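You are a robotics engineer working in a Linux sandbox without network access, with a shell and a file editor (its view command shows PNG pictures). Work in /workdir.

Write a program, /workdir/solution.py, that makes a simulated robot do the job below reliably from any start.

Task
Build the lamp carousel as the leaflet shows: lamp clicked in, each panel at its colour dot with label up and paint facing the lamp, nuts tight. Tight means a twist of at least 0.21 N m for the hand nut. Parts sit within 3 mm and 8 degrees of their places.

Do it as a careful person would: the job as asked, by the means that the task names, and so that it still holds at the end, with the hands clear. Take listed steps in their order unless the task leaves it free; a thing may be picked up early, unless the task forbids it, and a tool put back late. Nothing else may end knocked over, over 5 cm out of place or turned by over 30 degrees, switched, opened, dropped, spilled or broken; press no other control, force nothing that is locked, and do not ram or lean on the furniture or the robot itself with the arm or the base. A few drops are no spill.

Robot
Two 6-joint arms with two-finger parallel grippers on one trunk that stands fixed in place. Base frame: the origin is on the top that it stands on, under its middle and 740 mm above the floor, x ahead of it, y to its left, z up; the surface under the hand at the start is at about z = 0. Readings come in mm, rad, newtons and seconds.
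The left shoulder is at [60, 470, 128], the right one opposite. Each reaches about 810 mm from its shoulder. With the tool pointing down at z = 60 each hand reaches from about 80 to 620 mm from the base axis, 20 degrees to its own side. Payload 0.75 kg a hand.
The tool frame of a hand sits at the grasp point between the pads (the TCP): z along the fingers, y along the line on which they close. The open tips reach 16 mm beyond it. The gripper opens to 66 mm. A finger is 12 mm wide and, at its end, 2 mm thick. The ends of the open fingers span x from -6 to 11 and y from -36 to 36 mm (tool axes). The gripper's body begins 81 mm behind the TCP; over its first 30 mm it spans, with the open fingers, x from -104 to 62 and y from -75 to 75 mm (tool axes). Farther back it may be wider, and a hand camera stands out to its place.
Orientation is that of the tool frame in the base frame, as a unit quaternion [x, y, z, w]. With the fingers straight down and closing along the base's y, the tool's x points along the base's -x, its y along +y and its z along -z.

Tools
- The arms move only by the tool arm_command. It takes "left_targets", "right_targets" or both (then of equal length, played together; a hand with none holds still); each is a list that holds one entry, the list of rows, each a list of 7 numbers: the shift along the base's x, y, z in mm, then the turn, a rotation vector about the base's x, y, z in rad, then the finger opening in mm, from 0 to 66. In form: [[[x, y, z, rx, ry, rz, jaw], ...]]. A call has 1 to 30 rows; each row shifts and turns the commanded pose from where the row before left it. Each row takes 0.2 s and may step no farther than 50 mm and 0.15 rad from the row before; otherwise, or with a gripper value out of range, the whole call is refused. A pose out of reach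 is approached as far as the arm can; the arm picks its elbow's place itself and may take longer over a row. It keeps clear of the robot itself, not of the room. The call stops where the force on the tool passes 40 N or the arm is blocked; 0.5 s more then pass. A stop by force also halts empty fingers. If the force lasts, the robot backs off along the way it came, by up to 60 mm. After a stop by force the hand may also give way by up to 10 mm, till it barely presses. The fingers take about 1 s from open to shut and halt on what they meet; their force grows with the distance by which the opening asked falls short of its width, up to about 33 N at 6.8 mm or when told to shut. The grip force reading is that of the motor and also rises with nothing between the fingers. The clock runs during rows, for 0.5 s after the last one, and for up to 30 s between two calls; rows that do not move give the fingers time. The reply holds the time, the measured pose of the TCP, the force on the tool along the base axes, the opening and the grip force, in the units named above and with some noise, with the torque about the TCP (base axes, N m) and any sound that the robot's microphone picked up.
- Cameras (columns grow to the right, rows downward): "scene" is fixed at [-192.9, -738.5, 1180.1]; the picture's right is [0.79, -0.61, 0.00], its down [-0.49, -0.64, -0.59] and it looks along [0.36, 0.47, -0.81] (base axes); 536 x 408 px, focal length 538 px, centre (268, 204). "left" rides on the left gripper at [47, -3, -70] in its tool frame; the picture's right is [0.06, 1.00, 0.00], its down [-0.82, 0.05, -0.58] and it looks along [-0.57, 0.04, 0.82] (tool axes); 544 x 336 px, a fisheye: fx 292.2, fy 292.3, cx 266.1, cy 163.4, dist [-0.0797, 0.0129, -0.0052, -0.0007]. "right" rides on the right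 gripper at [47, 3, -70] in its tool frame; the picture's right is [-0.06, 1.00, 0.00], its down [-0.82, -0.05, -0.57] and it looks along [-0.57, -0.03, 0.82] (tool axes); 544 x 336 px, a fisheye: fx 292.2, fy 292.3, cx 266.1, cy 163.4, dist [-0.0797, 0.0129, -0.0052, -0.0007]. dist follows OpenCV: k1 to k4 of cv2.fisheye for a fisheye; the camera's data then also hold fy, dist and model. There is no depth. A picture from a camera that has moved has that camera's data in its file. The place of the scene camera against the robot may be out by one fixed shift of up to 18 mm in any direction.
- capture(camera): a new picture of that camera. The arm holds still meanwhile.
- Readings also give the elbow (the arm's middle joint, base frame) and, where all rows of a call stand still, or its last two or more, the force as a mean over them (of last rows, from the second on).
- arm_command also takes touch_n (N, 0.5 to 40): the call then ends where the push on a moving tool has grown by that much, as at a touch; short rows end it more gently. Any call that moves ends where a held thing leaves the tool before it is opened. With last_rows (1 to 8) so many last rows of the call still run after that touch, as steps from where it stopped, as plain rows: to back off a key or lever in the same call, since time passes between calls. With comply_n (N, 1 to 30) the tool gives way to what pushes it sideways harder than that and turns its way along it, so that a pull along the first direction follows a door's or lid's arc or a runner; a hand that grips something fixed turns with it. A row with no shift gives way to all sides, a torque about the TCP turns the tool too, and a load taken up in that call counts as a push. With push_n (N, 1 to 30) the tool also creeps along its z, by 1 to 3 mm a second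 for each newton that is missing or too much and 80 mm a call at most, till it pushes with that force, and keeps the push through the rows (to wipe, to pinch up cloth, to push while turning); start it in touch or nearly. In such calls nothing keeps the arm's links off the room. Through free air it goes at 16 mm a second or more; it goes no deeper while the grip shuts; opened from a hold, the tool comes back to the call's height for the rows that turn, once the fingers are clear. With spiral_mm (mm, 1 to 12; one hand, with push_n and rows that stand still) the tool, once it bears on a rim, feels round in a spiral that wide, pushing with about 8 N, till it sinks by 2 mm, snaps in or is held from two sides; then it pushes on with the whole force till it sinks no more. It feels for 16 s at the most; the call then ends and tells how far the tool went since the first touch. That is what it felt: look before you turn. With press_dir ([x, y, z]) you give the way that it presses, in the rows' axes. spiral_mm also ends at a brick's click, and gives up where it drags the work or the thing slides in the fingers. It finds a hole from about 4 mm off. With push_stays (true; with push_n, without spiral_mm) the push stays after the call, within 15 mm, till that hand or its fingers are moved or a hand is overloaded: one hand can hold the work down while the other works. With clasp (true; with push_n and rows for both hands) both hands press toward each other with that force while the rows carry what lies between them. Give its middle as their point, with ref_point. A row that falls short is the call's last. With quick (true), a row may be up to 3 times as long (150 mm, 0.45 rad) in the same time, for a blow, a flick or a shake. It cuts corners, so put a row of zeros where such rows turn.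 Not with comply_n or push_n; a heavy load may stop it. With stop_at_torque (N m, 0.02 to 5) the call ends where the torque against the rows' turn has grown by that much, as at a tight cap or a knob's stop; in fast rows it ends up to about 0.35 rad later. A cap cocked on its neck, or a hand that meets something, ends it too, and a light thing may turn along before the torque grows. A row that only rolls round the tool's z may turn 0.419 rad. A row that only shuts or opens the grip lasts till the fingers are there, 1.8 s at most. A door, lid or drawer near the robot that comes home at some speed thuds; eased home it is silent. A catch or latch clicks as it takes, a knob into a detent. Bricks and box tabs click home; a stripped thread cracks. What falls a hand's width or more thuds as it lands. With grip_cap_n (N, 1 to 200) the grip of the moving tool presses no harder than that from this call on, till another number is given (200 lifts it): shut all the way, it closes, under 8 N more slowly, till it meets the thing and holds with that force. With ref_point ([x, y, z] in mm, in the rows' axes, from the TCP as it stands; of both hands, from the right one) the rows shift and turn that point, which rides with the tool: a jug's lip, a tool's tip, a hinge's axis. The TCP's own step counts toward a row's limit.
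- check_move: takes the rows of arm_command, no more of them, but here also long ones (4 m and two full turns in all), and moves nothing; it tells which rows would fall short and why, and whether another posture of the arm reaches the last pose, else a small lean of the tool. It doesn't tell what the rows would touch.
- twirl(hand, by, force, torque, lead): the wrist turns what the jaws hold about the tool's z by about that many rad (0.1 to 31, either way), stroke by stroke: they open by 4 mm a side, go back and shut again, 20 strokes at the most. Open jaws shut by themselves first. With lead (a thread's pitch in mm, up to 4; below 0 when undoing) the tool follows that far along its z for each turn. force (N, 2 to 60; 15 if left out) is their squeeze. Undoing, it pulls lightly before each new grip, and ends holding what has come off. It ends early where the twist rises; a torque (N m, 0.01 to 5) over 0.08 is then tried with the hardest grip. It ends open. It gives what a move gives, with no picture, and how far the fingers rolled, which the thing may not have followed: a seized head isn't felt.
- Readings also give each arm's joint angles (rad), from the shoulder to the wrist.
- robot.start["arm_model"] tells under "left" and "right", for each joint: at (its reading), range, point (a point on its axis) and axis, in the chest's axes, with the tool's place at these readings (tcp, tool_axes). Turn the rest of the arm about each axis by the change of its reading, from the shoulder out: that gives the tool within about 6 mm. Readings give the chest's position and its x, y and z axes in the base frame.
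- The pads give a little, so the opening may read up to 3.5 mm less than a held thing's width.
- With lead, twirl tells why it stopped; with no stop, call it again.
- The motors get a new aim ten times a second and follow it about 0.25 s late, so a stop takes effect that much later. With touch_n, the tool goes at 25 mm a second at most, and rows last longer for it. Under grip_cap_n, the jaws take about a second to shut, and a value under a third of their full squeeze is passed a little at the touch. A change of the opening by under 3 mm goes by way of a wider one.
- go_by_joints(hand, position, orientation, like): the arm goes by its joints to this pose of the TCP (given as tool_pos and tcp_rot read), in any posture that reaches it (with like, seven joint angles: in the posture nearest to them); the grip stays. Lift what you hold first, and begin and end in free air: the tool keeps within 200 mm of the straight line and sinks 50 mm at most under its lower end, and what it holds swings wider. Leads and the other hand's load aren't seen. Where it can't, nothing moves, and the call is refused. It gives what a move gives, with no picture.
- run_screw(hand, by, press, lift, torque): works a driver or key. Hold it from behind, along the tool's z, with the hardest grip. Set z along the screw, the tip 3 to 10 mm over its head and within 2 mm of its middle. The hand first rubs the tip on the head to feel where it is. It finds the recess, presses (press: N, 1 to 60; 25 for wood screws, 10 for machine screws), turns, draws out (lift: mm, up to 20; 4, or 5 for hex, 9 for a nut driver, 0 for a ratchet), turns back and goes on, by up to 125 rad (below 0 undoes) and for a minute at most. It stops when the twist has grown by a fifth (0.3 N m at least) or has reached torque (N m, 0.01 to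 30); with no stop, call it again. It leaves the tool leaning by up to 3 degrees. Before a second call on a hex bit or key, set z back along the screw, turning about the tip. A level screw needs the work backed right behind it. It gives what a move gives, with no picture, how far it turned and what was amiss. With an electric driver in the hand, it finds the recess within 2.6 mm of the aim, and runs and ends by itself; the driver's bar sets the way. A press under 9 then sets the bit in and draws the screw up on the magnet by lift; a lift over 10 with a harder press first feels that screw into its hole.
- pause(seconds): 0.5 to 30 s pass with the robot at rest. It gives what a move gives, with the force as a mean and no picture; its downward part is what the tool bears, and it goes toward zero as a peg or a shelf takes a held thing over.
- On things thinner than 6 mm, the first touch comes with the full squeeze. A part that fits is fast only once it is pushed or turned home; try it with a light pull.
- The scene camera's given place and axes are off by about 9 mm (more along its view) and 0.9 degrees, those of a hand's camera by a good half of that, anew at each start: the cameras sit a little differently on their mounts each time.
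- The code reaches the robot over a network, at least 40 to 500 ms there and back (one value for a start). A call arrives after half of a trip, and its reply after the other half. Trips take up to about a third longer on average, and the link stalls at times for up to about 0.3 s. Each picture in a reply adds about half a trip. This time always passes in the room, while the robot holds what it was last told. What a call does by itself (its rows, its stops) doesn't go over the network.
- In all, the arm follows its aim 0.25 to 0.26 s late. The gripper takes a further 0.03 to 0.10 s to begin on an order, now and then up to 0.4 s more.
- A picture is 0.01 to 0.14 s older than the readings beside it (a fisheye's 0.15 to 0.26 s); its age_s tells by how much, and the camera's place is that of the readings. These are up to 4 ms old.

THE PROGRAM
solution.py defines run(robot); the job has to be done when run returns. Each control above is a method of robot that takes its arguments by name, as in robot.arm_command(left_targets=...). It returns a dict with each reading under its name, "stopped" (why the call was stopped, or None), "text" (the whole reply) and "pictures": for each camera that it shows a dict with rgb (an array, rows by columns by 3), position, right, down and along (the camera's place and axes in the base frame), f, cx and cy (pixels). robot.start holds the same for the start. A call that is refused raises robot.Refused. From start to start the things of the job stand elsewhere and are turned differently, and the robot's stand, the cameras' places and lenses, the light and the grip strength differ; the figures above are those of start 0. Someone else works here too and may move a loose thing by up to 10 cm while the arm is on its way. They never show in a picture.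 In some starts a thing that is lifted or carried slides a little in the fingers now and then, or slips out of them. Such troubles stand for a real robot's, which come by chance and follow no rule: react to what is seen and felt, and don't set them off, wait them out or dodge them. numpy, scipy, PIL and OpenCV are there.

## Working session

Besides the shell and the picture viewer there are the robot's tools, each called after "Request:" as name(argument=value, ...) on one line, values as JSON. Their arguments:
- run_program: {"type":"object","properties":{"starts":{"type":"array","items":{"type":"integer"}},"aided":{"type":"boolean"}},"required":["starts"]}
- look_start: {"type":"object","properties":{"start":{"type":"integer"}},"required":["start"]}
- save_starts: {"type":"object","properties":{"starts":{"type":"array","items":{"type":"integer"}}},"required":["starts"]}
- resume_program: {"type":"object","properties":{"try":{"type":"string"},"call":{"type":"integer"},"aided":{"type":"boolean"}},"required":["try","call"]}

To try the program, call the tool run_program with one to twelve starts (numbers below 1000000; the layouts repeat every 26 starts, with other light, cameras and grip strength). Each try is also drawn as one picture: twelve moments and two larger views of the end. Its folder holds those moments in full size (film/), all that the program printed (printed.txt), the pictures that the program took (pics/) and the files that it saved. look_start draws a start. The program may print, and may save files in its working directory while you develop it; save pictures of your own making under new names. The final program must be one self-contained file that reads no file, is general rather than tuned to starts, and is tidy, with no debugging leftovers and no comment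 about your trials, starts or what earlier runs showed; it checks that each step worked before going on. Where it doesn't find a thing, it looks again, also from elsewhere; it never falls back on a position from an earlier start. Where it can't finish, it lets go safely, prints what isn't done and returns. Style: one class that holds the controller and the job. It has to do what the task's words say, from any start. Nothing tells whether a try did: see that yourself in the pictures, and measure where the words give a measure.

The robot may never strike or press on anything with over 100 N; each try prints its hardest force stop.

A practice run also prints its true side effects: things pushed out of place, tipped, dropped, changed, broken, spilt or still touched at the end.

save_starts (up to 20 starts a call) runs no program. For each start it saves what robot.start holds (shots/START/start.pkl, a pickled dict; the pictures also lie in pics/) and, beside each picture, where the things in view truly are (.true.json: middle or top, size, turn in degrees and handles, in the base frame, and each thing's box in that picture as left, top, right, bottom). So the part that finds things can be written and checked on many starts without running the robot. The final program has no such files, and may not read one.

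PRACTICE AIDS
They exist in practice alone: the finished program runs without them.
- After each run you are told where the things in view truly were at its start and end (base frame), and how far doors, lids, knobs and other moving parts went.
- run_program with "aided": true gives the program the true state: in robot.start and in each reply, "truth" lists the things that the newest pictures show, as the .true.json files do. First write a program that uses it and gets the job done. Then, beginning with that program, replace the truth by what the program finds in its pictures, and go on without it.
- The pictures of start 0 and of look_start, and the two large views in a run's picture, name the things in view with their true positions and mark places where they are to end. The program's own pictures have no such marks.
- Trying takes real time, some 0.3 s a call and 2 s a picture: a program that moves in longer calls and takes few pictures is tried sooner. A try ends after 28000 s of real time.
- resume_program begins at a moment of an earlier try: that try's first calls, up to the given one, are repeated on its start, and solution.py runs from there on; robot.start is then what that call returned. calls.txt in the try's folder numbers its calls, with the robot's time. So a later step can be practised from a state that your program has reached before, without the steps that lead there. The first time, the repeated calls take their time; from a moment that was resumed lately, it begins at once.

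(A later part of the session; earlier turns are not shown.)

Request:
run_program(starts=[276,277,279,280,281,282,283,284,285,286,287,288])

```text
start 276: the program ran to its end; ended at 1981 s after 1062 calls; force stops 0; side effects: none; picture: runs/035_start276/film.png
truly, at the start (base frame, mm): carousel base middle [322.0, -15.0, 77.0], turned -83.0 degrees; red exposure panel middle [271.0, 290.0, 68.0], turned -91.0 degrees; yellow exposure panel middle [197.0, 354.0, 68.0], turned -91.0 degrees; blue exposure panel middle [194.0, 230.0, 68.0], turned -91.0 degrees; orange exposure panel middle [270.0, 228.0, 68.0], turned -91.0 degrees; green exposure panel middle [200.0, 292.0, 68.0], turned -91.0 degrees; purple exposure panel middle [273.0, 352.0, 68.0], turned -91.0 degrees; narrow filter tube middle [161.0, -5.0, 57.0], turned -157.0 degrees; wide filter tube middle [61.0, -286.0, 57.0], turned -83.0 degrees; filter lid middle [390.0, -418.0, 9.0], turned 85.0 degrees; spacer tube middle [370.0, -229.0, 67.0], turned -90.0 degrees; spacer tube middle [370.0, -281.0, 67.0], turned -90.0 degrees; spacer tube middle [370.0, -333.0, 67.0], turned -90.0 degrees; top ring middle [469.0, 299.0, 17.0], turned -110.0 degrees; xenon lamp middle [370.0, -177.0, 69.0], turned -90.0 degrees; hand nut middle [157.0, -129.0, 8.0], turned 173.0 degrees
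truly, at the end (base frame, mm): carousel base middle [322.0, -14.0, 77.0], turned -81.0 degrees; red exposure panel middle [370.0, -75.0, 76.0], turned -141.0 degrees; yellow exposure panel middle [399.0, -2.0, 76.0], turned -81.0 degrees; blue exposure panel middle [350.0, 59.0, 76.0], turned -21.0 degrees; orange exposure panel middle [273.0, 47.0, 76.0], turned 38.0 degrees; green exposure panel middle [244.0, -25.0, 76.0], turned 99.0 degrees; purple exposure panel middle [293.0, -86.0, 76.0], turned 159.0 degrees; wide filter tube middle [322.0, -14.0, 73.0], turned -110.0 degrees; filter lid middle [322.0, -14.0, 132.0], turned 106.0 degrees; spacer tube middle [336.0, -106.0, 77.0], turned -15.0 degrees; spacer tube middle [235.0, 20.0, 77.0], turned -29.0 degrees; spacer tube middle [395.0, 43.0, 77.0], turned 74.0 degrees; top ring middle [321.0, -14.0, 141.0], turned 158.0 degrees; hand nut middle [394.0, 44.0, 152.0], turned 173.0 degrees; hand nut middle [235.0, 20.0, 152.0], turned 150.0 degrees; hand nut middle [336.0, -106.0, 152.0], turned -131.0 degrees
Trying again: the left arm stopped: stopped in row 5 (left hand): the held thing left the tool; the commanded pose is now the measured one.
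The carousel is built.

start 277: the program ran to its end; ended at 1662 s after 966 calls; force stops 0; side effects: none; picture: runs/035_start277/film.png
truly, at the start (base frame, mm): carousel base middle [304.0, -8.0, 77.0], turned -91.0 degrees; red exposure panel middle [265.0, 242.0, 68.0], turned -68.0 degrees; yellow exposure panel middle [171.0, 271.0, 68.0], turned -68.0 degrees; blue exposure panel middle [217.0, 156.0, 68.0], turned -68.0 degrees; orange exposure panel middle [288.0, 184.0, 68.0], turned -68.0 degrees; green exposure panel middle [198.0, 215.0, 68.0], turned -68.0 degrees; purple exposure panel middle [241.0, 299.0, 68.0], turned -68.0 degrees; narrow filter tube middle [147.0, -71.0, 57.0], turned 73.0 degrees; wide filter tube middle [31.0, -197.0, 57.0], turned -42.0 degrees; filter lid middle [165.0, -223.0, 9.0], turned -63.0 degrees; spacer tube middle [386.0, -236.0, 67.0], turned -93.0 degrees; spacer tube middle [383.0, -288.0, 67.0], turned -93.0 degrees; spacer tube middle [380.0, -340.0, 67.0], turned -93.0 degrees; top ring middle [479.0, 291.0, 17.0], turned -92.0 degrees; xenon lamp middle [390.0, -184.0, 69.0], turned -93.0 degrees; hand nut middle [280.0, -193.0, 8.0], turned 121.0 degrees
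truly, at the end (base frame, mm): carousel base middle [303.0, -12.0, 77.0], turned -91.0 degrees; red exposure panel middle [341.0, -81.0, 76.0], turned -151.0 degrees; yellow exposure panel middle [381.0, -13.0, 76.0], turned -91.0 degrees; blue exposure panel middle [343.0, 55.0, 76.0], turned -31.0 degrees; orange exposure panel middle [265.0, 56.0, 76.0], turned 29.0 degrees; green exposure panel middle [225.0, -10.0, 76.0], turned 89.0 degrees; purple exposure panel middle [263.0, -79.0, 76.0], turned 149.0 degrees; wide filter tube middle [303.0, -13.0, 73.0], turned -74.0 degrees; filter lid middle [303.0, -13.0, 132.0], turned -63.0 degrees; spacer tube middle [302.0, -104.0, 77.0], turned -113.0 degrees; spacer tube middle [385.0, 33.0, 77.0], turned 0.0 degrees; spacer tube middle [224.0, 37.0, 77.0], turned -39.0 degrees; top ring middle [303.0, -12.0, 141.0], turned -90.0 degrees; hand nut middle [385.0, 33.0, 152.0], turned 155.0 degrees; hand nut middle [224.0, 36.0, 152.0], turned -23.0 degrees; hand nut middle [302.0, -105.0, 152.0], turned 22.0 degrees
The carousel is built.

start 279: the program ran to its end; ended at 1753 s after 968 calls; force stops 0; side effects: none; picture: runs/035_start279/film.png
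truly, at the start (base frame, mm): carousel base middle [268.0, -12.0, 77.0], turned -94.0 degrees; red exposure panel middle [218.0, 250.0, 68.0], turned -90.0 degrees; yellow exposure panel middle [142.0, 312.0, 68.0], turned -90.0 degrees; blue exposure panel middle [142.0, 188.0, 68.0], turned -90.0 degrees; orange exposure panel middle [218.0, 188.0, 68.0], turned -90.0 degrees; green exposure panel middle [146.0, 250.0, 68.0], turned -90.0 degrees; purple exposure panel middle [218.0, 312.0, 68.0], turned -90.0 degrees; narrow filter tube middle [484.0, -446.0, 57.0], turned 37.0 degrees; wide filter tube middle [95.0, -324.0, 57.0], turned 179.0 degrees; filter lid middle [331.0, -194.0, 9.0], turned -64.0 degrees; spacer tube middle [427.0, -240.0, 67.0], turned -91.0 degrees; spacer tube middle [426.0, -292.0, 67.0], turned -91.0 degrees; spacer tube middle [425.0, -344.0, 67.0], turned -91.0 degrees; top ring middle [438.0, 272.0, 17.0], turned -87.0 degrees; xenon lamp middle [428.0, -188.0, 69.0], turned -91.0 degrees; hand nut middle [260.0, -181.0, 8.0], turned -149.0 degrees
truly, at the end (base frame, mm): carousel base middle [265.0, -20.0, 77.0], turned -93.0 degrees; red exposure panel middle [301.0, -89.0, 76.0], turned -153.0 degrees; yellow exposure panel middle [343.0, -23.0, 76.0], turned -92.0 degrees; blue exposure panel middle [307.0, 46.0, 76.0], turned -32.0 degrees; orange exposure panel middle [230.0, 50.0, 76.0], turned 28.0 degrees; green exposure panel middle [188.0, -17.0, 76.0], turned 87.0 degrees; purple exposure panel middle [223.0, -85.0, 76.0], turned 147.0 degrees; wide filter tube middle [265.0, -20.0, 73.0], turned -63.0 degrees; filter lid middle [266.0, -20.0, 132.0], turned -110.0 degrees; spacer tube middle [188.0, 31.0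, 77.0], turned -40.0 degrees; spacer tube middle [349.0, 23.0, 77.0], turned -3.0 degrees; spacer tube middle [261.0, -112.0, 77.0], turned -28.0 degrees; top ring middle [265.0, -20.0, 141.0], turned -92.0 degrees; hand nut middle [261.0, -113.0, 152.0], turned -59.0 degrees; hand nut middle [348.0, 23.0, 152.0], turned 108.0 degrees; hand nut middle [187.0, 31.0, 152.0], turned -113.0 degrees
The carousel is built.

start 280: the program ran to its end; ended at 1794 s after 1074 calls; force stops 0; side effects: none; picture: runs/035_start280/film.png
truly, at the start (base frame, mm): carousel base middle [322.0, -19.0, 77.0], turned -86.0 degrees; red exposure panel middle [287.0, 283.0, 68.0], turned -80.0 degrees; yellow exposure panel middle [202.0, 331.0, 68.0], turned -80.0 degrees; blue exposure panel middle [223.0, 209.0, 68.0], turned -80.0 degrees; orange exposure panel middle [298.0, 222.0, 68.0], turned -80.0 degrees; green exposure panel middle [216.0, 271.0, 68.0], turned -80.0 degrees; purple exposure panel middle [277.0, 344.0, 68.0], turned -80.0 degrees; narrow filter tube middle [-6.0, -270.0, 57.0], turned -57.0 degrees; wide filter tube middle [267.0, -292.0, 57.0], turned -151.0 degrees; filter lid middle [133.0, -74.0, 9.0], turned 30.0 degrees; spacer tube middle [398.0, -260.0, 67.0], turned -101.0 degrees; spacer tube middle [388.0, -311.0, 67.0], turned -101.0 degrees; spacer tube middle [378.0, -362.0, 67.0], turned -101.0 degrees; top ring middle [494.0, 295.0, 17.0], turned -109.0 degrees; xenon lamp middle [408.0, -209.0, 69.0], turned -101.0 degrees; hand nut middle [207.0, -188.0, 8.0], turned 109.0 degrees
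truly, at the end (base frame, mm): carousel base middle [321.0, -25.0, 77.0], turned -86.0 degrees; red exposure panel middle [364.0, -90.0, 76.0], turned -146.0 degrees; yellow exposure panel middle [399.0, -18.0, 76.0], turned -86.0 degrees; blue exposure panel middle [354.0, 46.0, 76.0], turned -26.0 degrees; orange exposure panel middle [277.0, 40.0, 76.0], turned 34.0 degrees; green exposure panel middle [243.0, -30.0, 76.0], turned 95.0 degrees; purple exposure panel middle [287.0, -94.0, 76.0], turned 154.0 degrees; wide filter tube middle [321.0, -24.0, 73.0], turned -131.0 degrees; filter lid middle [321.0, -24.0, 132.0], turned -26.0 degrees; spacer tube middle [398.0, 27.0, 77.0], turned -96.0 degrees; spacer tube middle [328.0, -117.0, 77.0], turned -124.0 degrees; spacer tube middle [237.0, 16.0, 77.0], turned -37.0 degrees; top ring middle [321.0, -25.0, 141.0], turned 154.0 degrees; hand nut middle [328.0, -117.0, 152.0], turned 20.0 degrees; hand nut middle [398.0, 28.0, 152.0], turned 145.0 degrees; hand nut middle [237.0, 16.0, 152.0], turned 156.0 degrees
The carousel is built.

start 281: the program ran to its end; ended at 1664 s after 926 calls; force stops 0; side effects: none; picture: runs/035_start281/film.png
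truly, at the start (base frame, mm): carousel base middle [285.0, 0.0, 77.0], turned -90.0 degrees; red exposure panel middle [253.0, 253.0, 68.0], turned -82.0 degrees; yellow exposure panel middle [169.0, 305.0, 68.0], turned -82.0 degrees; blue exposure panel middle [186.0, 182.0, 68.0], turned -82.0 degrees; orange exposure panel middle [261.0, 192.0, 68.0], turned -82.0 degrees; green exposure panel middle [182.0, 244.0, 68.0], turned -82.0 degrees; purple exposure panel middle [245.0, 315.0, 68.0], turned -82.0 degrees; narrow filter tube middle [439.0, -84.0, 57.0], turned 126.0 degrees; wide filter tube middle [232.0, -297.0, 57.0], turned 166.0 degrees; filter lid middle [361.0, -439.0, 9.0], turned 81.0 degrees; spacer tube middle [387.0, -244.0, 67.0], turned -70.0 degrees; spacer tube middle [405.0, -293.0, 67.0], turned -70.0 degrees; spacer tube middle [423.0, -342.0, 67.0], turned -70.0 degrees; top ring middle [450.0, 279.0, 17.0], turned -89.0 degrees; xenon lamp middle [369.0, -196.0, 69.0], turned -70.0 degrees; hand nut middle [86.0, -54.0, 8.0], turned -165.0 degrees
truly, at the end (base frame, mm): carousel base middle [282.0, 0.0, 77.0], turned -93.0 degrees; red exposure panel middle [318.0, -70.0, 76.0], turned -153.0 degrees; yellow exposure panel middle [360.0, -4.0, 76.0], turned -93.0 degrees; blue exposure panel middle [324.0, 66.0, 76.0], turned -33.0 degrees; orange exposure panel middle [247.0, 69.0, 76.0], turned 27.0 degrees; green exposure panel middle [205.0, 5.0, 76.0], turned 87.0 degrees; purple exposure panel middle [240.0, -65.0, 76.0], turned 147.0 degrees; wide filter tube middle [283.0, 0.0, 73.0], turned 174.0 degrees; filter lid middle [282.0, 0.0, 132.0], turned 137.0 degrees; spacer tube middle [366.0, 42.0, 77.0], turned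 16.0 degrees; spacer tube middle [277.0, -93.0, 77.0], turned -3.0 degrees; spacer tube middle [205.0, 51.0, 77.0], turned -17.0 degrees; top ring middle [282.0, 0.0, 141.0], turned -93.0 degrees; hand nut middle [365.0, 42.0, 152.0], turned 177.0 degrees; hand nut middle [277.0, -93.0, 152.0], turned -40.0 degrees; hand nut middle [204.0, 51.0, 152.0], turned -75.0 degrees
The carousel is built.

start 282: the program ran to its end; ended at 1851 s after 969 calls; force stops 0; side effects: none; picture: runs/035_start282/film.png
truly, at the start (base frame, mm): carousel base middle [263.0, -20.0, 77.0], turned 88.0 degrees; red exposure panel middle [174.0, 292.0, 68.0], turned -58.0 degrees; yellow exposure panel middle [77.0, 305.0, 68.0], turned -58.0 degrees; blue exposure panel middle [142.0, 199.0, 68.0], turned -58.0 degrees; orange exposure panel middle [207.0, 240.0, 68.0], turned -58.0 degrees; green exposure panel middle [113.0, 254.0, 68.0], turned -58.0 degrees; purple exposure panel middle [141.0, 345.0, 68.0], turned -58.0 degrees; narrow filter tube middle [385.0, -186.0, 57.0], turned -101.0 degrees; wide filter tube middle [183.0, -403.0, 57.0], turned 68.0 degrees; filter lid middle [395.0, -339.0, 9.0], turned 175.0 degrees; spacer tube middle [294.0, -274.0, 67.0], turned -90.0 degrees; spacer tube middle [294.0, -326.0, 67.0], turned -90.0 degrees; spacer tube middle [294.0, -378.0, 67.0], turned -90.0 degrees; top ring middle [467.0, 277.0, 17.0], turned -99.0 degrees; xenon lamp middle [294.0, -222.0, 69.0], turned -90.0 degrees; hand nut middle [206.0, -226.0, 8.0], turned 97.0 degrees
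truly, at the end (base frame, mm): carousel base middle [259.0, -19.0, 77.0], turned 92.0 degrees; red exposure panel middle [218.0, 46.0, 76.0], turned 32.0 degrees; yellow exposure panel middle [181.0, -22.0, 76.0], turned 92.0 degrees; blue exposure panel middle [223.0, -89.0, 76.0], turned 152.0 degrees; orange exposure panel middle [300.0, -86.0, 76.0], turned -149.0 degrees; green exposure panel middle [337.0, -17.0, 76.0], turned -88.0 degrees; purple exposure panel middle [296.0, 50.0, 76.0], turned -28.0 degrees; wide filter tube middle [259.0, -20.0, 73.0], turned -35.0 degrees; filter lid middle [259.0, -20.0, 132.0], turned -93.0 degrees; spacer tube middle [341.0, -62.0, 77.0], turned -87.0 degrees; spacer tube middle [256.0, 74.0, 77.0], turned -76.0 degrees; spacer tube middle [181.0, -68.0, 77.0], turned 28.0 degrees; top ring middle [260.0, -19.0, 141.0], turned -148.0 degrees; hand nut middle [342.0, -63.0, 152.0], turned 93.0 degrees; hand nut middle [256.0, 74.0, 152.0], turned -12.0 degrees; hand nut middle [181.0, -69.0, 152.0], turned 158.0 degrees
Trying again: something is in the way of the left hand.
The carousel is built.

start 283: the program ran to its end; ended at 1797 s after 996 calls; force stops 0; side effects: none; picture: runs/035_start283/film.png
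truly, at the start (base frame, mm): carousel base middle [249.0, -20.0, 77.0], turned -86.0 degrees; red exposure panel middle [236.0, 273.0, 68.0], turned -95.0 degrees; yellow exposure panel middle [166.0, 341.0, 68.0], turned -95.0 degrees; blue exposure panel middle [155.0, 218.0, 68.0], turned -95.0 degrees; orange exposure panel middle [231.0, 211.0, 68.0], turned -95.0 degrees; green exposure panel middle [165.0, 279.0, 68.0], turned -95.0 degrees; purple exposure panel middle [242.0, 334.0, 68.0], turned -95.0 degrees; narrow filter tube middle [444.0, -347.0, 57.0], turned 150.0 degrees; wide filter tube middle [453.0, -97.0, 57.0], turned 65.0 degrees; filter lid middle [86.0, -190.0, 9.0], turned -109.0 degrees; spacer tube middle [368.0, -236.0, 67.0], turned -86.0 degrees; spacer tube middle [372.0, -288.0, 67.0], turned -86.0 degrees; spacer tube middle [376.0, -340.0, 67.0], turned -86.0 degrees; top ring middle [447.0, 316.0, 17.0], turned -91.0 degrees; xenon lamp middle [364.0, -184.0, 69.0], turned -86.0 degrees; hand nut middle [226.0, -177.0, 8.0], turned -64.0 degrees
truly, at the end (base frame, mm): carousel base middle [248.0, -21.0, 77.0], turned -84.0 degrees; red exposure panel middle [295.0, -84.0, 76.0], turned -143.0 degrees; yellow exposure panel middle [325.0, -12.0, 76.0], turned -84.0 degrees; blue exposure panel middle [279.0, 50.0, 76.0], turned -24.0 degrees; orange exposure panel middle [202.0, 41.0, 76.0], turned 36.0 degrees; green exposure panel middle [171.0, -29.0, 76.0], turned 96.0 degrees; purple exposure panel middle [216.0, -93.0, 76.0], turned 156.0 degrees; wide filter tube middle [248.0, -21.0, 73.0], turned 85.0 degrees; filter lid middle [249.0, -21.0, 132.0], turned -161.0 degrees; spacer tube middle [324.0, 34.0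, 77.0], turned -12.0 degrees; spacer tube middle [163.0, 16.0, 77.0], turned -34.0 degrees; spacer tube middle [259.0, -113.0, 77.0], turned -118.0 degrees; top ring middle [248.0, -21.0, 141.0], turned -84.0 degrees; hand nut middle [259.0, -114.0, 152.0], turned 102.0 degrees; hand nut middle [323.0, 34.0, 152.0], turned -45.0 degrees; hand nut middle [163.0, 16.0, 152.0], turned 103.0 degrees
The carousel is built.

start 284: the program ran to its end; ended at 1933 s after 936 calls; force stops 0; side effects: none; picture: runs/035_start284/film.png
truly, at the start (base frame, mm): carousel base middle [285.0, -100.0, 77.0], turned -90.0 degrees; red exposure panel middle [276.0, 156.0, 68.0], turned -100.0 degrees; yellow exposure panel middle [212.0, 230.0, 68.0], turned -100.0 degrees; blue exposure panel middle [191.0, 108.0, 68.0], turned -100.0 degrees; orange exposure panel middle [266.0, 95.0, 68.0], turned -100.0 degrees; green exposure panel middle [205.0, 168.0, 68.0], turned -100.0 degrees; purple exposure panel middle [287.0, 217.0, 68.0], turned -100.0 degrees; narrow filter tube middle [231.0, -534.0, 57.0], turned 9.0 degrees; wide filter tube middle [445.0, -229.0, 57.0], turned -79.0 degrees; filter lid middle [444.0, -339.0, 9.0], turned -18.0 degrees; spacer tube middle [332.0, -340.0, 67.0], turned -87.0 degrees; spacer tube middle [335.0, -392.0, 67.0], turned -87.0 degrees; spacer tube middle [338.0, -443.0, 67.0], turned -87.0 degrees; top ring middle [470.0, 220.0, 17.0], turned -108.0 degrees; xenon lamp middle [330.0, -288.0, 69.0], turned -87.0 degrees; hand nut middle [116.0, -246.0, 8.0], turned -129.0 degrees
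truly, at the end (base frame, mm): carousel base middle [293.0, -119.0, 77.0], turned -103.0 degrees; red exposure panel middle [316.0, -194.0, 76.0], turned -163.0 degrees; yellow exposure panel middle [369.0, -138.0, 76.0], turned -103.0 degrees; blue exposure panel middle [346.0, -62.0, 76.0], turned -43.0 degrees; orange exposure panel middle [271.0, -45.0, 76.0], turned 16.0 degrees; green exposure panel middle [217.0, -102.0, 76.0], turned 77.0 degrees; purple exposure panel middle [240.0, -176.0, 76.0], turned 137.0 degrees; wide filter tube middle [293.0, -119.0, 73.0], turned -62.0 degrees; filter lid middle [293.0, -119.0, 132.0], turned -46.0 degrees; spacer tube middle [226.0, -55.0, 77.0], turned -43.0 degrees; spacer tube middle [272.0, -209.0, 77.0], turned -122.0 degrees; spacer tube middle [383.0, -92.0, 77.0], turned 3.0 degrees; top ring middle [293.0, -119.0, 141.0], turned -103.0 degrees; hand nut middle [225.0, -56.0, 152.0], turned -176.0 degrees; hand nut middle [272.0, -210.0, 152.0], turned -177.0 degrees; hand nut middle [382.0, -92.0, 152.0], turned -66.0 degrees
The carousel is built.

start 285: the program ran to its end; ended at 2692 s after 1196 calls; force stops 0; side effects: none; picture: runs/035_start285/film.png
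truly, at the start (base frame, mm): carousel base middle [308.0, 32.0, 77.0], turned 90.0 degrees; red exposure panel middle [229.0, 298.0, 68.0], turned -73.0 degrees; yellow exposure panel middle [138.0, 336.0, 68.0], turned -73.0 degrees; blue exposure panel middle [174.0, 217.0, 68.0], turned -73.0 degrees; orange exposure panel middle [247.0, 239.0, 68.0], turned -73.0 degrees; green exposure panel middle [160.0, 278.0, 68.0], turned -73.0 degrees; purple exposure panel middle [211.0, 358.0, 68.0], turned -73.0 degrees; narrow filter tube middle [83.0, 60.0, 57.0], turned 116.0 degrees; wide filter tube middle [171.0, -191.0, 57.0], turned -90.0 degrees; filter lid middle [384.0, -132.0, 9.0], turned -130.0 degrees; spacer tube middle [268.0, -186.0, 67.0], turned -84.0 degrees; spacer tube middle [274.0, -238.0, 67.0], turned -84.0 degrees; spacer tube middle [280.0, -290.0, 67.0], turned -84.0 degrees; top ring middle [428.0, 341.0, 17.0], turned -95.0 degrees; xenon lamp middle [263.0, -134.0, 69.0], turned -84.0 degrees; hand nut middle [163.0, -43.0, 8.0], turned 157.0 degrees
truly, at the end (base frame, mm): carousel base middle [307.0, 31.0, 77.0], turned 89.0 degrees; red exposure panel middle [270.0, 99.0, 76.0], turned 29.0 degrees; yellow exposure panel middle [229.0, 32.0, 76.0], turned 89.0 degrees; blue exposure panel middle [267.0, -36.0, 76.0], turned 149.0 degrees; orange exposure panel middle [345.0, -38.0, 76.0], turned -152.0 degrees; purple exposure panel middle [348.0, 98.0, 76.0], turned -31.0 degrees; wide filter tube middle [307.0, 31.0, 73.0], turned -107.0 degrees; filter lid middle [307.0, 31.0, 132.0], turned -71.0 degrees; spacer tube middle [310.0, 123.0, 77.0], turned -108.0 degrees; spacer tube middle [226.0, -13.0, 77.0], turned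 -1.0 degrees; spacer tube middle [387.0, -17.0, 77.0], turned -74.0 degrees; top ring middle [308.0, 31.0, 141.0], turned -152.0 degrees; hand nut middle [163.0, -43.0, 8.0], turned 157.0 degrees; hand nut middle [387.0, -18.0, 152.0], turned 157.0 degrees; panel holder middle [192.0, 295.0, 12.0], turned -73.0 degrees; lamp stand middle [269.0, -216.0, 20.0], turned -84.0 degrees
Trying again: the nut isn't where it was.
Trying again: the right arm stopped: out of reach.
Trying again: the right arm stopped: out of reach.
Trying again: the right arm stopped: out of reach.
Trying again: the right arm stopped: out of reach.
Trying again: the right arm stopped: out of reach.
Trying again: the right arm stopped: out of reach.
Trying again: the right arm stopped: out of reach.
Trying again: the right arm stopped: out of reach.
Trying again: the right arm stopped: out of reach.
Stopped: gave up on the nut. Not done: nut, nut, last look.

start 286: the program ran to its end; ended at 1886 s after 1004 calls; force stops 0; side effects: none; picture: runs/035_start286/film.png
truly, at the start (base frame, mm): carousel base middle [191.0, -5.0, 77.0], turned -92.0 degrees; red exposure panel middle [89.0, 270.0, 68.0], turned -57.0 degrees; yellow exposure panel middle [-9.0, 280.0, 68.0], turned -57.0 degrees; blue exposure panel middle [59.0, 176.0, 68.0], turned -57.0 degrees; orange exposure panel middle [123.0, 218.0, 68.0], turned -57.0 degrees; green exposure panel middle [29.0, 230.0, 68.0], turned -57.0 degrees; purple exposure panel middle [55.0, 321.0, 68.0], turned -57.0 degrees; narrow filter tube middle [191.0, -347.0, 57.0], turned 87.0 degrees; wide filter tube middle [349.0, -95.0, 57.0], turned -73.0 degrees; filter lid middle [183.0, -244.0, 9.0], turned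 173.0 degrees; spacer tube middle [267.0, -244.0, 67.0], turned -81.0 degrees; spacer tube middle [275.0, -296.0, 67.0], turned -81.0 degrees; spacer tube middle [283.0, -347.0, 67.0], turned -81.0 degrees; top ring middle [323.0, 326.0, 17.0], turned -100.0 degrees; xenon lamp middle [259.0, -193.0, 69.0], turned -81.0 degrees; hand nut middle [-44.0, -100.0, 8.0], turned 111.0 degrees
truly, at the end (base frame, mm): carousel base middle [193.0, -5.0, 77.0], turned -92.0 degrees; red exposure panel middle [231.0, -73.0, 76.0], turned -152.0 degrees; yellow exposure panel middle [271.0, -7.0, 76.0], turned -92.0 degrees; blue exposure panel middle [233.0, 63.0, 76.0], turned -31.0 degrees; orange exposure panel middle [156.0, 64.0, 76.0], turned 29.0 degrees; green exposure panel middle [115.0, -3.0, 76.0], turned 88.0 degrees; purple exposure panel middle [152.0, -71.0, 76.0], turned 148.0 degrees; wide filter tube middle [193.0, -4.0, 73.0], turned -41.0 degrees; filter lid middle [194.0, -4.0, 132.0], turned 158.0 degrees; spacer tube middle [114.0, 45.0, 77.0], turned -61.0 degrees; spacer tube middle [191.0, -97.0, 77.0], turned -116.0 degrees; spacer tube middle [275.0, 40.0, 77.0], turned -4.0 degrees; top ring middle [193.0, -4.0, 141.0], turned -91.0 degrees; hand nut middle [190.0, -98.0, 152.0], turned -49.0 degrees; hand nut middle [275.0, 40.0, 152.0], turned -3.0 degrees; hand nut middle [114.0, 44.0, 152.0], turned 168.0 degrees
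The carousel is built.

start 287: the program ran to its end; ended at 1890 s after 985 calls; force stops 0; side effects: none; picture: runs/035_start287/film.png
truly, at the start (base frame, mm): carousel base middle [290.0, -11.0, 77.0], turned -91.0 degrees; red exposure panel middle [229.0, 256.0, 68.0], turned -129.0 degrees; yellow exposure panel middle [208.0, 352.0, 68.0], turned -129.0 degrees; blue exposure panel middle [131.0, 255.0, 68.0], turned -129.0 degrees; orange exposure panel middle [190.0, 207.0, 68.0], turned -129.0 degrees; green exposure panel middle [173.0, 301.0, 68.0], turned -129.0 degrees; purple exposure panel middle [268.0, 304.0, 68.0], turned -129.0 degrees; narrow filter tube middle [263.0, -201.0, 57.0], turned -64.0 degrees; wide filter tube middle [251.0, -349.0, 57.0], turned -101.0 degrees; filter lid middle [487.0, -387.0, 9.0], turned -151.0 degrees; spacer tube middle [351.0, -251.0, 67.0], turned -88.0 degrees; spacer tube middle [353.0, -303.0, 67.0], turned -88.0 degrees; spacer tube middle [355.0, -355.0, 67.0], turned -88.0 degrees; top ring middle [465.0, 264.0, 17.0], turned -90.0 degrees; xenon lamp middle [350.0, -199.0, 69.0], turned -88.0 degrees; hand nut middle [80.0, -122.0, 8.0], turned -7.0 degrees
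truly, at the end (base frame, mm): carousel base middle [291.0, -15.0, 77.0], turned -93.0 degrees; red exposure panel middle [327.0, -83.0, 76.0], turned -153.0 degrees; yellow exposure panel middle [369.0, -17.0, 76.0], turned -93.0 degrees; blue exposure panel middle [332.0, 52.0, 76.0], turned -32.0 degrees; orange exposure panel middle [255.0, 55.0, 76.0], turned 27.0 degrees; green exposure panel middle [213.0, -11.0, 76.0], turned 87.0 degrees; purple exposure panel middle [248.0, -80.0, 76.0], turned 147.0 degrees; wide filter tube middle [291.0, -14.0, 73.0], turned -73.0 degrees; filter lid middle [291.0, -14.0, 132.0], turned -3.0 degrees; spacer tube middle [287.0, -107.0, 77.0], turned -113.0 degrees; spacer tube middle [213.0, 36.0, 77.0], turned -38.0 degrees; spacer tube middle [374.0, 29.0, 77.0], turned -47.0 degrees; top ring middle [291.0, -14.0, 141.0], turned -92.0 degrees; hand nut middle [373.0, 28.0, 152.0], turned -12.0 degrees; hand nut middle [212.0, 35.0, 152.0], turned 29.0 degrees; hand nut middle [287.0, -107.0, 152.0], turned -32.0 degrees
The carousel is built.

start 288: the program ran to its end; ended at 1906 s after 1067 calls; force stops 0; side effects: none; picture: runs/035_start288/film.png
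truly, at the start (base frame, mm): carousel base middle [249.0, -23.0, 77.0], turned -90.0 degrees; red exposure panel middle [201.0, 270.0, 68.0], turned -88.0 degrees; yellow exposure panel middle [123.0, 330.0, 68.0], turned -88.0 degrees; blue exposure panel middle [127.0, 206.0, 68.0], turned -88.0 degrees; orange exposure panel middle [203.0, 208.0, 68.0], turned -88.0 degrees; green exposure panel middle [129.0, 268.0, 68.0], turned -88.0 degrees; purple exposure panel middle [199.0, 332.0, 68.0], turned -88.0 degrees; narrow filter tube middle [336.0, -173.0, 57.0], turned 106.0 degrees; wide filter tube middle [407.0, -88.0, 57.0], turned -145.0 degrees; filter lid middle [279.0, -283.0, 9.0], turned 179.0 degrees; spacer tube middle [425.0, -251.0, 67.0], turned -80.0 degrees; spacer tube middle [434.0, -303.0, 67.0], turned -80.0 degrees; spacer tube middle [443.0, -354.0, 67.0], turned -80.0 degrees; top ring middle [416.0, 347.0, 17.0], turned -102.0 degrees; xenon lamp middle [416.0, -200.0, 69.0], turned -80.0 degrees; hand nut middle [163.0, -186.0, 8.0], turned -154.0 degrees
truly, at the end (base frame, mm): carousel base middle [245.0, -33.0, 77.0], turned -89.0 degrees; red exposure panel middle [285.0, -100.0, 76.0], turned -149.0 degrees; blue exposure panel middle [283.0, 35.0, 76.0], turned -29.0 degrees; orange exposure panel middle [205.0, 33.0, 76.0], turned 31.0 degrees; green exposure panel middle [167.0, -34.0, 76.0], turned 91.0 degrees; purple exposure panel middle [207.0, -102.0, 76.0], turned 151.0 degrees; wide filter tube middle [245.0, -34.0, 73.0], turned -133.0 degrees; filter lid middle [245.0, -33.0, 132.0], turned 180.0 degrees; spacer tube middle [326.0, 15.0, 77.0], turned 1.0 degrees; spacer tube middle [247.0, -126.0, 77.0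], turned -129.0 degrees; spacer tube middle [164.0, 13.0, 77.0], turned -14.0 degrees; top ring middle [246.0, -33.0, 141.0], turned 151.0 degrees; hand nut middle [246.0, -126.0, 152.0], turned 50.0 degrees; hand nut middle [164.0, 12.0, 152.0], turned 96.0 degrees; hand nut middle [325.0, 14.0, 152.0], turned 99.0 degrees; panel holder middle [164.0, 271.0, 12.0], turned -88.0 degrees
The carousel is built.
```

View /workdir/runs/035_start285/film.png

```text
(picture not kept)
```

```bash
cd /workdir && ls runs/035_start285 && cat runs/035_start285/printed.txt && grep -n "out of reach" runs/035_start285/calls.txt | cut -c1-260 | head -30; ls runs/035_start285/pics | wc -l; grep -n "def " src/g_job.py src/g_fallen.py src/e_hands.py src/d_core.py src/f_survey.py
```

```text
calls.txt
film
film.png
pics
printed.txt
solution.py
Trying again: the nut isn't where it was.
Trying again: the right arm stopped: out of reach.
Trying again: the right arm stopped: out of reach.
Trying again: the right arm stopped: out of reach.
Trying again: the right arm stopped: out of reach.
Trying again: the right arm stopped: out of reach.
Trying again: the right arm stopped: out of reach.
Trying again: the right arm stopped: out of reach.
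Trying again: the right arm stopped: out of reach.
Trying again: the right arm stopped: out of reach.
Stopped: gave up on the nut. Not done: nut, nut, last look.
770
src/g_job.py:4:    def free_spots(self, thing):
src/g_job.py:12:    def click_in(self, arm):
src/g_job.py:23:    def fetch(self, thing, seat, stops):
src/g_job.py:44:    def carry(self, thing, seat, stops):
src/g_job.py:59:    def inspect(self, thing, local, arm):
src/g_job.py:75:    def back_off(self, arm):
src/g_job.py:85:    def regroup(self, thing):
src/g_job.py:101:    def find_again(self, shots, thing):
src/g_job.py:110:    def find_load(self, arm):
src/g_job.py:124:    def recover(self, shots, thing):
src/g_job.py:141:    def fit(self, thing, seat, stops=()):
src/g_job.py:166:    def fit_alike(self, kind, seats, relay):
src/g_job.py:176:    def go_round(self, slots):
src/g_job.py:185:    def build(self):
src/g_job.py:209:    def withdraw(self):
src/g_job.py:221:    def work(self):
src/g_job.py:231:def run(robot):
src/g_fallen.py:4:    def traces(self, shot, thing):
src/g_fallen.py:10:        def depth(tints_that_count):
src/g_fallen.py:24:    def likely_poses(self, shots, thing, place):
src/g_fallen.py:33:        def signs(points):
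src/g_fallen.py:40:        def score(frames):
src/g_fallen.py:67:    def views_of(self, thing, point, count, near, far):
src/g_fallen.py:72:        def liking(eye):
src/g_fallen.py:85:    def best_fit(self, shots, thing, start):
src/g_fallen.py:102:    def ranked_fits(self, shots, thing, starts):
src/g_fallen.py:110:    def hunt(self, shots, thing, place):
src/g_fallen.py:136:    def accept_fallen(self, shots, thing):
src/g_fallen.py:153:    def gaps_under(self, thing, frames):
src/g_fallen.py:158:    def turn_over(self, thing, flip):
src/g_fallen.py:163:    def tell_face(self, shots, panel):
src/g_fallen.py:176:    def tell_ends(self, shots, thing, margin=0.0):
src/g_fallen.py:202:    def rescue(self, thing, seat):
src/g_fallen.py:215:    def check_paint(self, arm):
src/g_fallen.py:229:    def hand_over(self, giver, seats):
src/g_fallen.py:250:        def liking(tools):
src/g_fallen.py:282:    def lay_down(self, arm):
src/g_fallen.py:295:    def lose(self, arm):
src/e_hands.py:4:    def other(self, arm):
src/e_hands.py:7:    def merit(self, arm, tools, rise, opening, solids):
src/e_hands.py:23:    def seat_merit(self, arm, thing, seat, options=None):
src/e_hands.py:31:    def plan(self, thing, seat, stops=(), least=0.25):
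src/e_hands.py:36:        def merits(place):
src/e_hands.py:39:        def lifting(frame, place):
src/e_hands.py:42:        def hop(start, end, place):
src/e_hands.py:59:    def destination(self, move, seats):
src/e_hands.py:72:    def expected_news(self, arm, thing, camera, solids):
src/e_hands.py:81:    def viewpoints(self, arm, point, solids, near=140, far=280):
src/e_hands.py:96:    def watch(self, arm, thing, anchor, room_for=()):
src/e_hands.py:113:    def visit(self, arm, tool):
src/e_hands.py:120:    def park(self, arm, optional=False):
src/e_hands.py:125:    def hold_up(self, arm, height, axis, way):
src/e_hands.py:136:    def servo(self, arm, goal, point, look, near, turn_within):
src/e_hands.py:148:    def locate(self, arm, thing):
src/e_hands.py:166:    def approach(self, thing, move):
src/e_hands.py:178:    def shut_on(self, arm, thing, force):
src/e_hands.py:183:    def take(self, thing, move):
src/e_hands.py:192:    def headroom(thing):
src/e_hands.py:197:    def feels(arm):
src/e_hands.py:200:    def grasped(self, arm, thing):
src/e_hands.py:214:    def centre(self, arm):
src/e_hands.py:221:    def play(arm, along, across, pitch, roll):
src/e_hands.py:228:    def notice_slide(self, arm, shot):
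src/e_hands.py:239:    def check_load(self, arm, shot):
src/e_hands.py:255:    def look_over(self, arm, seat, lookers):
src/e_hands.py:268:    def put(self, arm, seat):
src/e_hands.py:274:        def goal(height):
src/e_hands.py:277:        def aim(gate, views):
src/e_hands.py:308:    def height_over(self, thing, seat):
src/e_hands.py:311:    def lower(self, arm, local, seat, gate, end):
src/e_hands.py:327:    def is_down(self, arm, local, seat):
src/e_hands.py:341:    def release(self, arm, seat, local):
src/e_hands.py:353:    def lean_of(self, panel):
src/e_hands.py:358:        def liking(eye):
src/e_hands.py:371:    def stand_upright(self, panel):
src/e_hands.py:393:    def roll(self, arm, angle, down=0.0, lead=0.0):
src/e_hands.py:401:    def wrist_range(self, arm, limit):
src/e_hands.py:409:    def holds_fast(self, arm):
src/e_hands.py:419:    def bites(self, arm):
src/e_hands.py:428:    def regrip(self, arm, nut, wrist, force):
src/e_hands.py:447:    def turn_nut(self, arm, nut, angle):
src/e_hands.py:458:    def tighten(self, arm, nut, limit, twists):
src/e_hands.py:469:    def screw_down(self, nut, move):
src/d_core.py:6:    def __init__(self, robot):
src/d_core.py:25:    def new_states(self, sigma):
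src/d_core.py:31:    def add(self, kind, local, sigma, parent=None, name=None):
src/d_core.py:36:    def assume(self, thing, parent, local, sigma):
src/d_core.py:42:    def loosen(self, thing, doubt):
src/d_core.py:45:    def attach(self, thing, parent):
src/d_core.py:52:    def frame(self, thing):
src/d_core.py:59:    def relative(self, thing, other):
src/d_core.py:62:    def slopes(self, thing):
src/d_core.py:75:    def relative_slopes(self, thing, other):
src/d_core.py:78:    def doubt(self, thing, other):
src/d_core.py:84:    def correct(self, thing, other, twist, news):
src/d_core.py:99:    def constrain(self, thing, other, twist, slopes, sigma):
src/d_core.py:105:    def solids(self, skip=(), cameras=False):
src/d_core.py:118:    def solids_round(self, thing, cameras=False):
src/d_core.py:125:    def camera_reading(picture):
src/d_core.py:129:    def snap(self, arm):
src/d_core.py:135:    def prepare(self, arm, picture):
src/d_core.py:147:    def finger_mask(shot, opening):
src/d_core.py:156:    def visible_edges(self, thing, camera, others):
src/d_core.py:164:    def match(self, shot, thing, slack=0):
src/d_core.py:181:    def see(self, shot, thing, least=0.5, slack=None):
src/d_core.py:202:    def tool_reading(reply, side):
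src/d_core.py:205:    def read(self, reply):
src/d_core.py:212:    def set_joints(self, arm, joints):
src/d_core.py:222:    def send(self, arm, commands, free=True, **options):
src/d_core.py:248:    def learn_lag(arm, joints, aims, turned, free):
src/d_core.py:256:    def lose_commands(self):
src/d_core.py:261:    def regain_command(self, arm):
src/d_core.py:269:    def slide(self, arm, way, point=(0, 0, 0), pace=12.0, free=True):
src/d_core.py:274:    def trace(self, arm, offsets, point, free):
src/d_core.py:298:    def push(self, arm, way, pace=3.0):
src/d_core.py:303:    def settle(self, arm, goal, point=(0, 0, 0), within=0.5, tries=5):
src/d_core.py:313:    def set_jaw(self, arm, jaw, force=200):
src/d_core.py:318:    def joints_for(arm, tools):
src/d_core.py:328:    def room(arm, joints, solids, opening=None, load=None):
src/d_core.py:337:    def travel(self, arm, tool, optional=False):
src/d_core.py:367:    def route(self, arm, tool):
src/d_core.py:376:        def free_share(a, b):
src/d_core.py:389:        def grow(tree, target):
src/d_core.py:397:        def shortened(path):
src/d_core.py:415:    def waypoints(self, arm, ends, count):
src/f_survey.py:4:    def review(self, shots):
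src/f_survey.py:13:    def camera_of(self, shot):
src/f_survey.py:16:    def family(self, thing):
src/f_survey.py:20:    def tints_at(self, shots, points, grow=1.0):
src/f_survey.py:31:    def scan(self, shots, marks, turns, middle, reach, solids=()):
src/f_survey.py:41:        def layer(tint, level):
src/f_survey.py:52:        def window(plane, x, y):
src/f_survey.py:67:    def spot(self, shots, kind, middle=TABLE[0], reach=TABLE[1], skip=(), ruled_out=()):
src/f_survey.py:76:    def turned_to_dots(self, shot, frame):
src/f_survey.py:86:    def find_base(self, shots):
src/f_survey.py:101:    def confirm(self, shots, thing):
src/f_survey.py:111:    def make_sure(self, shots, thing):
src/f_survey.py:119:    def find(self, shots, kind, known=None):
src/f_survey.py:143:    def find_holes(self, shots, ring):
src/f_survey.py:157:    def find_stand(self, shots, ring):
src/f_survey.py:163:    def overlook(self, views):
src/f_survey.py:176:    def survey(self):
src/f_survey.py:182:        def seek(*kinds):
src/f_survey.py:200:    def named(self, name):
src/f_survey.py:203:    def add_rider(self, kind, seat, sigma):
src/f_survey.py:207:    def tell_apart(self, shots, panels):
src/f_survey.py:215:            def frontal(eye):
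src/f_survey.py:218:            def liking(eye):
src/f_survey.py:244:    def look_at(self, point, near, far, liking):
```

```bash
cd /workdir && awk '{print substr($0,1,200)}' runs/035_start285/calls.txt | sed -n '760,1200p' | grep -v "capture" | cut -c1-170 | head -230
```

```text
761 1363.6 s arm_command
763 1368.4 s arm_command
765 1374.6 s arm_command
766 1378.7 s arm_command
768 1386.0 s arm_command
769 1388.4 s arm_command
771 1393.2 s arm_command
773 1398.9 s arm_command
775 1404.2 s arm_command
777 1409.2 s arm_command
779 1415.6 s arm_command
781 1420.2 s arm_command
783 1426.6 s arm_command
785 1444.2 s arm_command
786 1445.9 s arm_command
787 1452.7 s arm_command
788 1455.0 s arm_command
789 1457.6 s arm_command
791 1462.4 s arm_command
793 1466.8 s arm_command
795 1471.0 s arm_command
797 1475.4 s arm_command
798 1477.9 s arm_command
800 1482.7 s arm_command
802 1487.1 s arm_command
804 1491.1 s arm_command
806 1495.4 s arm_command
807 1501.2 s arm_command
809 1506.9 s arm_command
811 1513.5 s arm_command
813 1521.9 s arm_command
815 1528.1 s arm_command
817 1534.2 s arm_command
819 1541.7 s arm_command
820 1548.5 s arm_command
821 1553.2 s arm_command
823 1576.9 s arm_command
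824 1583.7 s arm_command
825 1589.2 s arm_command
826 1591.8 s arm_command
828 1595.8 s arm_command
830 1601.5 s arm_command
832 1604.7 s arm_command
834 1609.7 s arm_command
835 1612.2 s arm_command
837 1616.2 s arm_command
839 1622.0 s arm_command
841 1625.2 s arm_command
843 1630.3 s arm_command
844 1634.9 s arm_command
846 1640.1 s arm_command
848 1647.5 s arm_command
849 1650.3 s arm_command
851 1657.4 s arm_command
852 1658.3 s go_by_joints
853 1664.3 s arm_command
854 1665.3 s go_by_joints
855 1668.9 s arm_command
857 1673.3 s arm_command
859 1676.8 s arm_command
861 1681.6 s arm_command
863 1687.7 s arm_command
864 1691.3 s arm_command
865 1692.7 s arm_command
867 1697.0 s arm_command
869 1700.6 s arm_command
871 1705.4 s arm_command
873 1711.5 s arm_command
874 1717.2 s arm_command
876 1724.6 s arm_command
877 1731.3 s arm_command
878 1734.3 s arm_command
880 1741.7 s arm_command
881 1748.0 s arm_command
883 1753.4 s arm_command
884 1754.3 s go_by_joints
885 1759.0 s arm_command
886 1759.9 s go_by_joints
887 1763.5 s arm_command
889 1767.8 s arm_command
891 1771.5 s arm_command
893 1776.2 s arm_command
895 1782.4 s arm_command
896 1785.9 s arm_command
897 1787.3 s arm_command
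899 1791.7 s arm_command
901 1795.2 s arm_command
903 1800.0 s arm_command
905 1806.1 s arm_command
906 1813.6 s arm_command
907 1817.8 s arm_command
909 1825.1 s arm_command
910 1831.9 s arm_command
911 1838.6 s arm_command
912 1840.0 s arm_command
914 1847.4 s arm_command
915 1854.1 s arm_command
916 1857.7 s arm_command
918 1863.6 s arm_command
919 1864.5 s go_by_joints
920 1870.1 s arm_command
921 1871.1 s go_by_joints
922 1874.7 s arm_command
924 1879.3 s arm_command
926 1882.9 s arm_command
928 1887.6 s arm_command
930 1893.8 s arm_command
931 1897.4 s arm_command
932 1898.7 s arm_command
934 1903.1 s arm_command
936 1906.6 s arm_command
938 1911.4 s arm_command
940 1917.6 s arm_command
941 1922.2 s arm_command
943 1929.5 s arm_command
944 1931.1 s arm_command
946 1935.0 s arm_command
948 1942.5 s arm_command
950 1947.2 s arm_command
952 1952.0 s arm_command
953 1953.0 s go_by_joints
954 1958.5 s arm_command
955 1959.5 s go_by_joints
956 1963.1 s arm_command
958 1967.4 s arm_command
960 1971.0 s arm_command
962 1975.8 s arm_command
964 1982.1 s arm_command
965 1985.7 s arm_command
966 1986.8 s arm_command
968 1991.2 s arm_command
970 1994.8 s arm_command
972 1999.5 s arm_command
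974 2005.7 s arm_command
975 2010.4 s arm_command
977 2017.7 s arm_command
978 2018.7 s arm_command
980 2022.6 s arm_command
982 2028.1 s arm_command
983 2029.0 s go_by_joints
984 2034.7 s arm_command
985 2035.6 s go_by_joints
986 2039.2 s arm_command
988 2043.6 s arm_command
990 2047.1 s arm_command
992 2052.1 s arm_command
994 2058.2 s arm_command
995 2061.8 s arm_command
996 2063.2 s arm_command
998 2067.5 s arm_command
1000 2071.1 s arm_command
1002 2075.9 s arm_command
1004 2082.0 s arm_command
1005 2089.2 s arm_command
1007 2096.6 s arm_command
1008 2103.4 s arm_command
1009 2108.0 s arm_command
1011 2115.5 s arm_command
1012 2122.3 s arm_command
1013 2128.9 s arm_command
1015 2133.3 s arm_command
1017 2140.7 s arm_command
1018 2147.5 s arm_command
1019 2154.3 s arm_command
1021 2161.6 s arm_command
1022 2168.6 s arm_command
1023 2171.9 s arm_command
1025 2177.1 s arm_command
1027 2193.2 s arm_command
1029 2197.5 s arm_command
1031 2204.5 s arm_command
1033 2214.8 s arm_command
1034 2217.4 s arm_command
1036 2222.2 s arm_command
1038 2226.7 s arm_command
1040 2230.8 s arm_command
1042 2235.2 s arm_command
1043 2237.8 s arm_command
1045 2242.6 s arm_command
1047 2247.0 s arm_command
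1049 2251.0 s arm_command
1051 2255.3 s arm_command
1052 2261.2 s arm_command
1054 2266.5 s arm_command
1056 2273.9 s arm_command
1057 2280.7 s arm_command
1058 2287.5 s arm_command
1059 2289.1 s arm_command
1061 2298.7 s arm_command
1062 2305.3 s arm_command
1064 2311.6 s arm_command
1066 2316.3 s arm_command
1068 2323.6 s arm_command
1069 2330.4 s arm_command
1070 2337.1 s arm_command
1072 2362.0 s arm_command
1073 2368.8 s arm_command
1074 2372.2 s arm_command
1076 2379.6 s arm_command
1077 2380.5 s arm_command
1079 2383.6 s arm_command
1081 2394.2 s arm_command
1082 2398.6 s arm_command
1083 2401.2 s arm_command
1085 2405.1 s arm_command
1087 2410.9 s arm_command
1089 2414.0 s arm_command
1091 2419.0 s arm_command
1092 2421.6 s arm_command
1094 2425.6 s arm_command
1096 2431.4 s arm_command
1098 2434.6 s arm_command
1100 2439.8 s arm_command
1101 2444.1 s arm_command
1103 2450.9 s arm_command
1105 2456.0 s arm_command
1107 2461.5 s arm_command
1108 2462.5 s go_by_joints
1109 2467.9 s arm_command
1110 2468.9 s go_by_joints
1111 2472.4 s arm_command
1113 2476.8 s arm_command
1115 2480.4 s arm_command
1117 2485.1 s arm_command
1119 2491.3 s arm_command
1120 2494.9 s arm_command
1121 2496.2 s arm_command
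1123 2500.6 s arm_command
1125 2504.2 s arm_command
1127 2508.9 s arm_command
```

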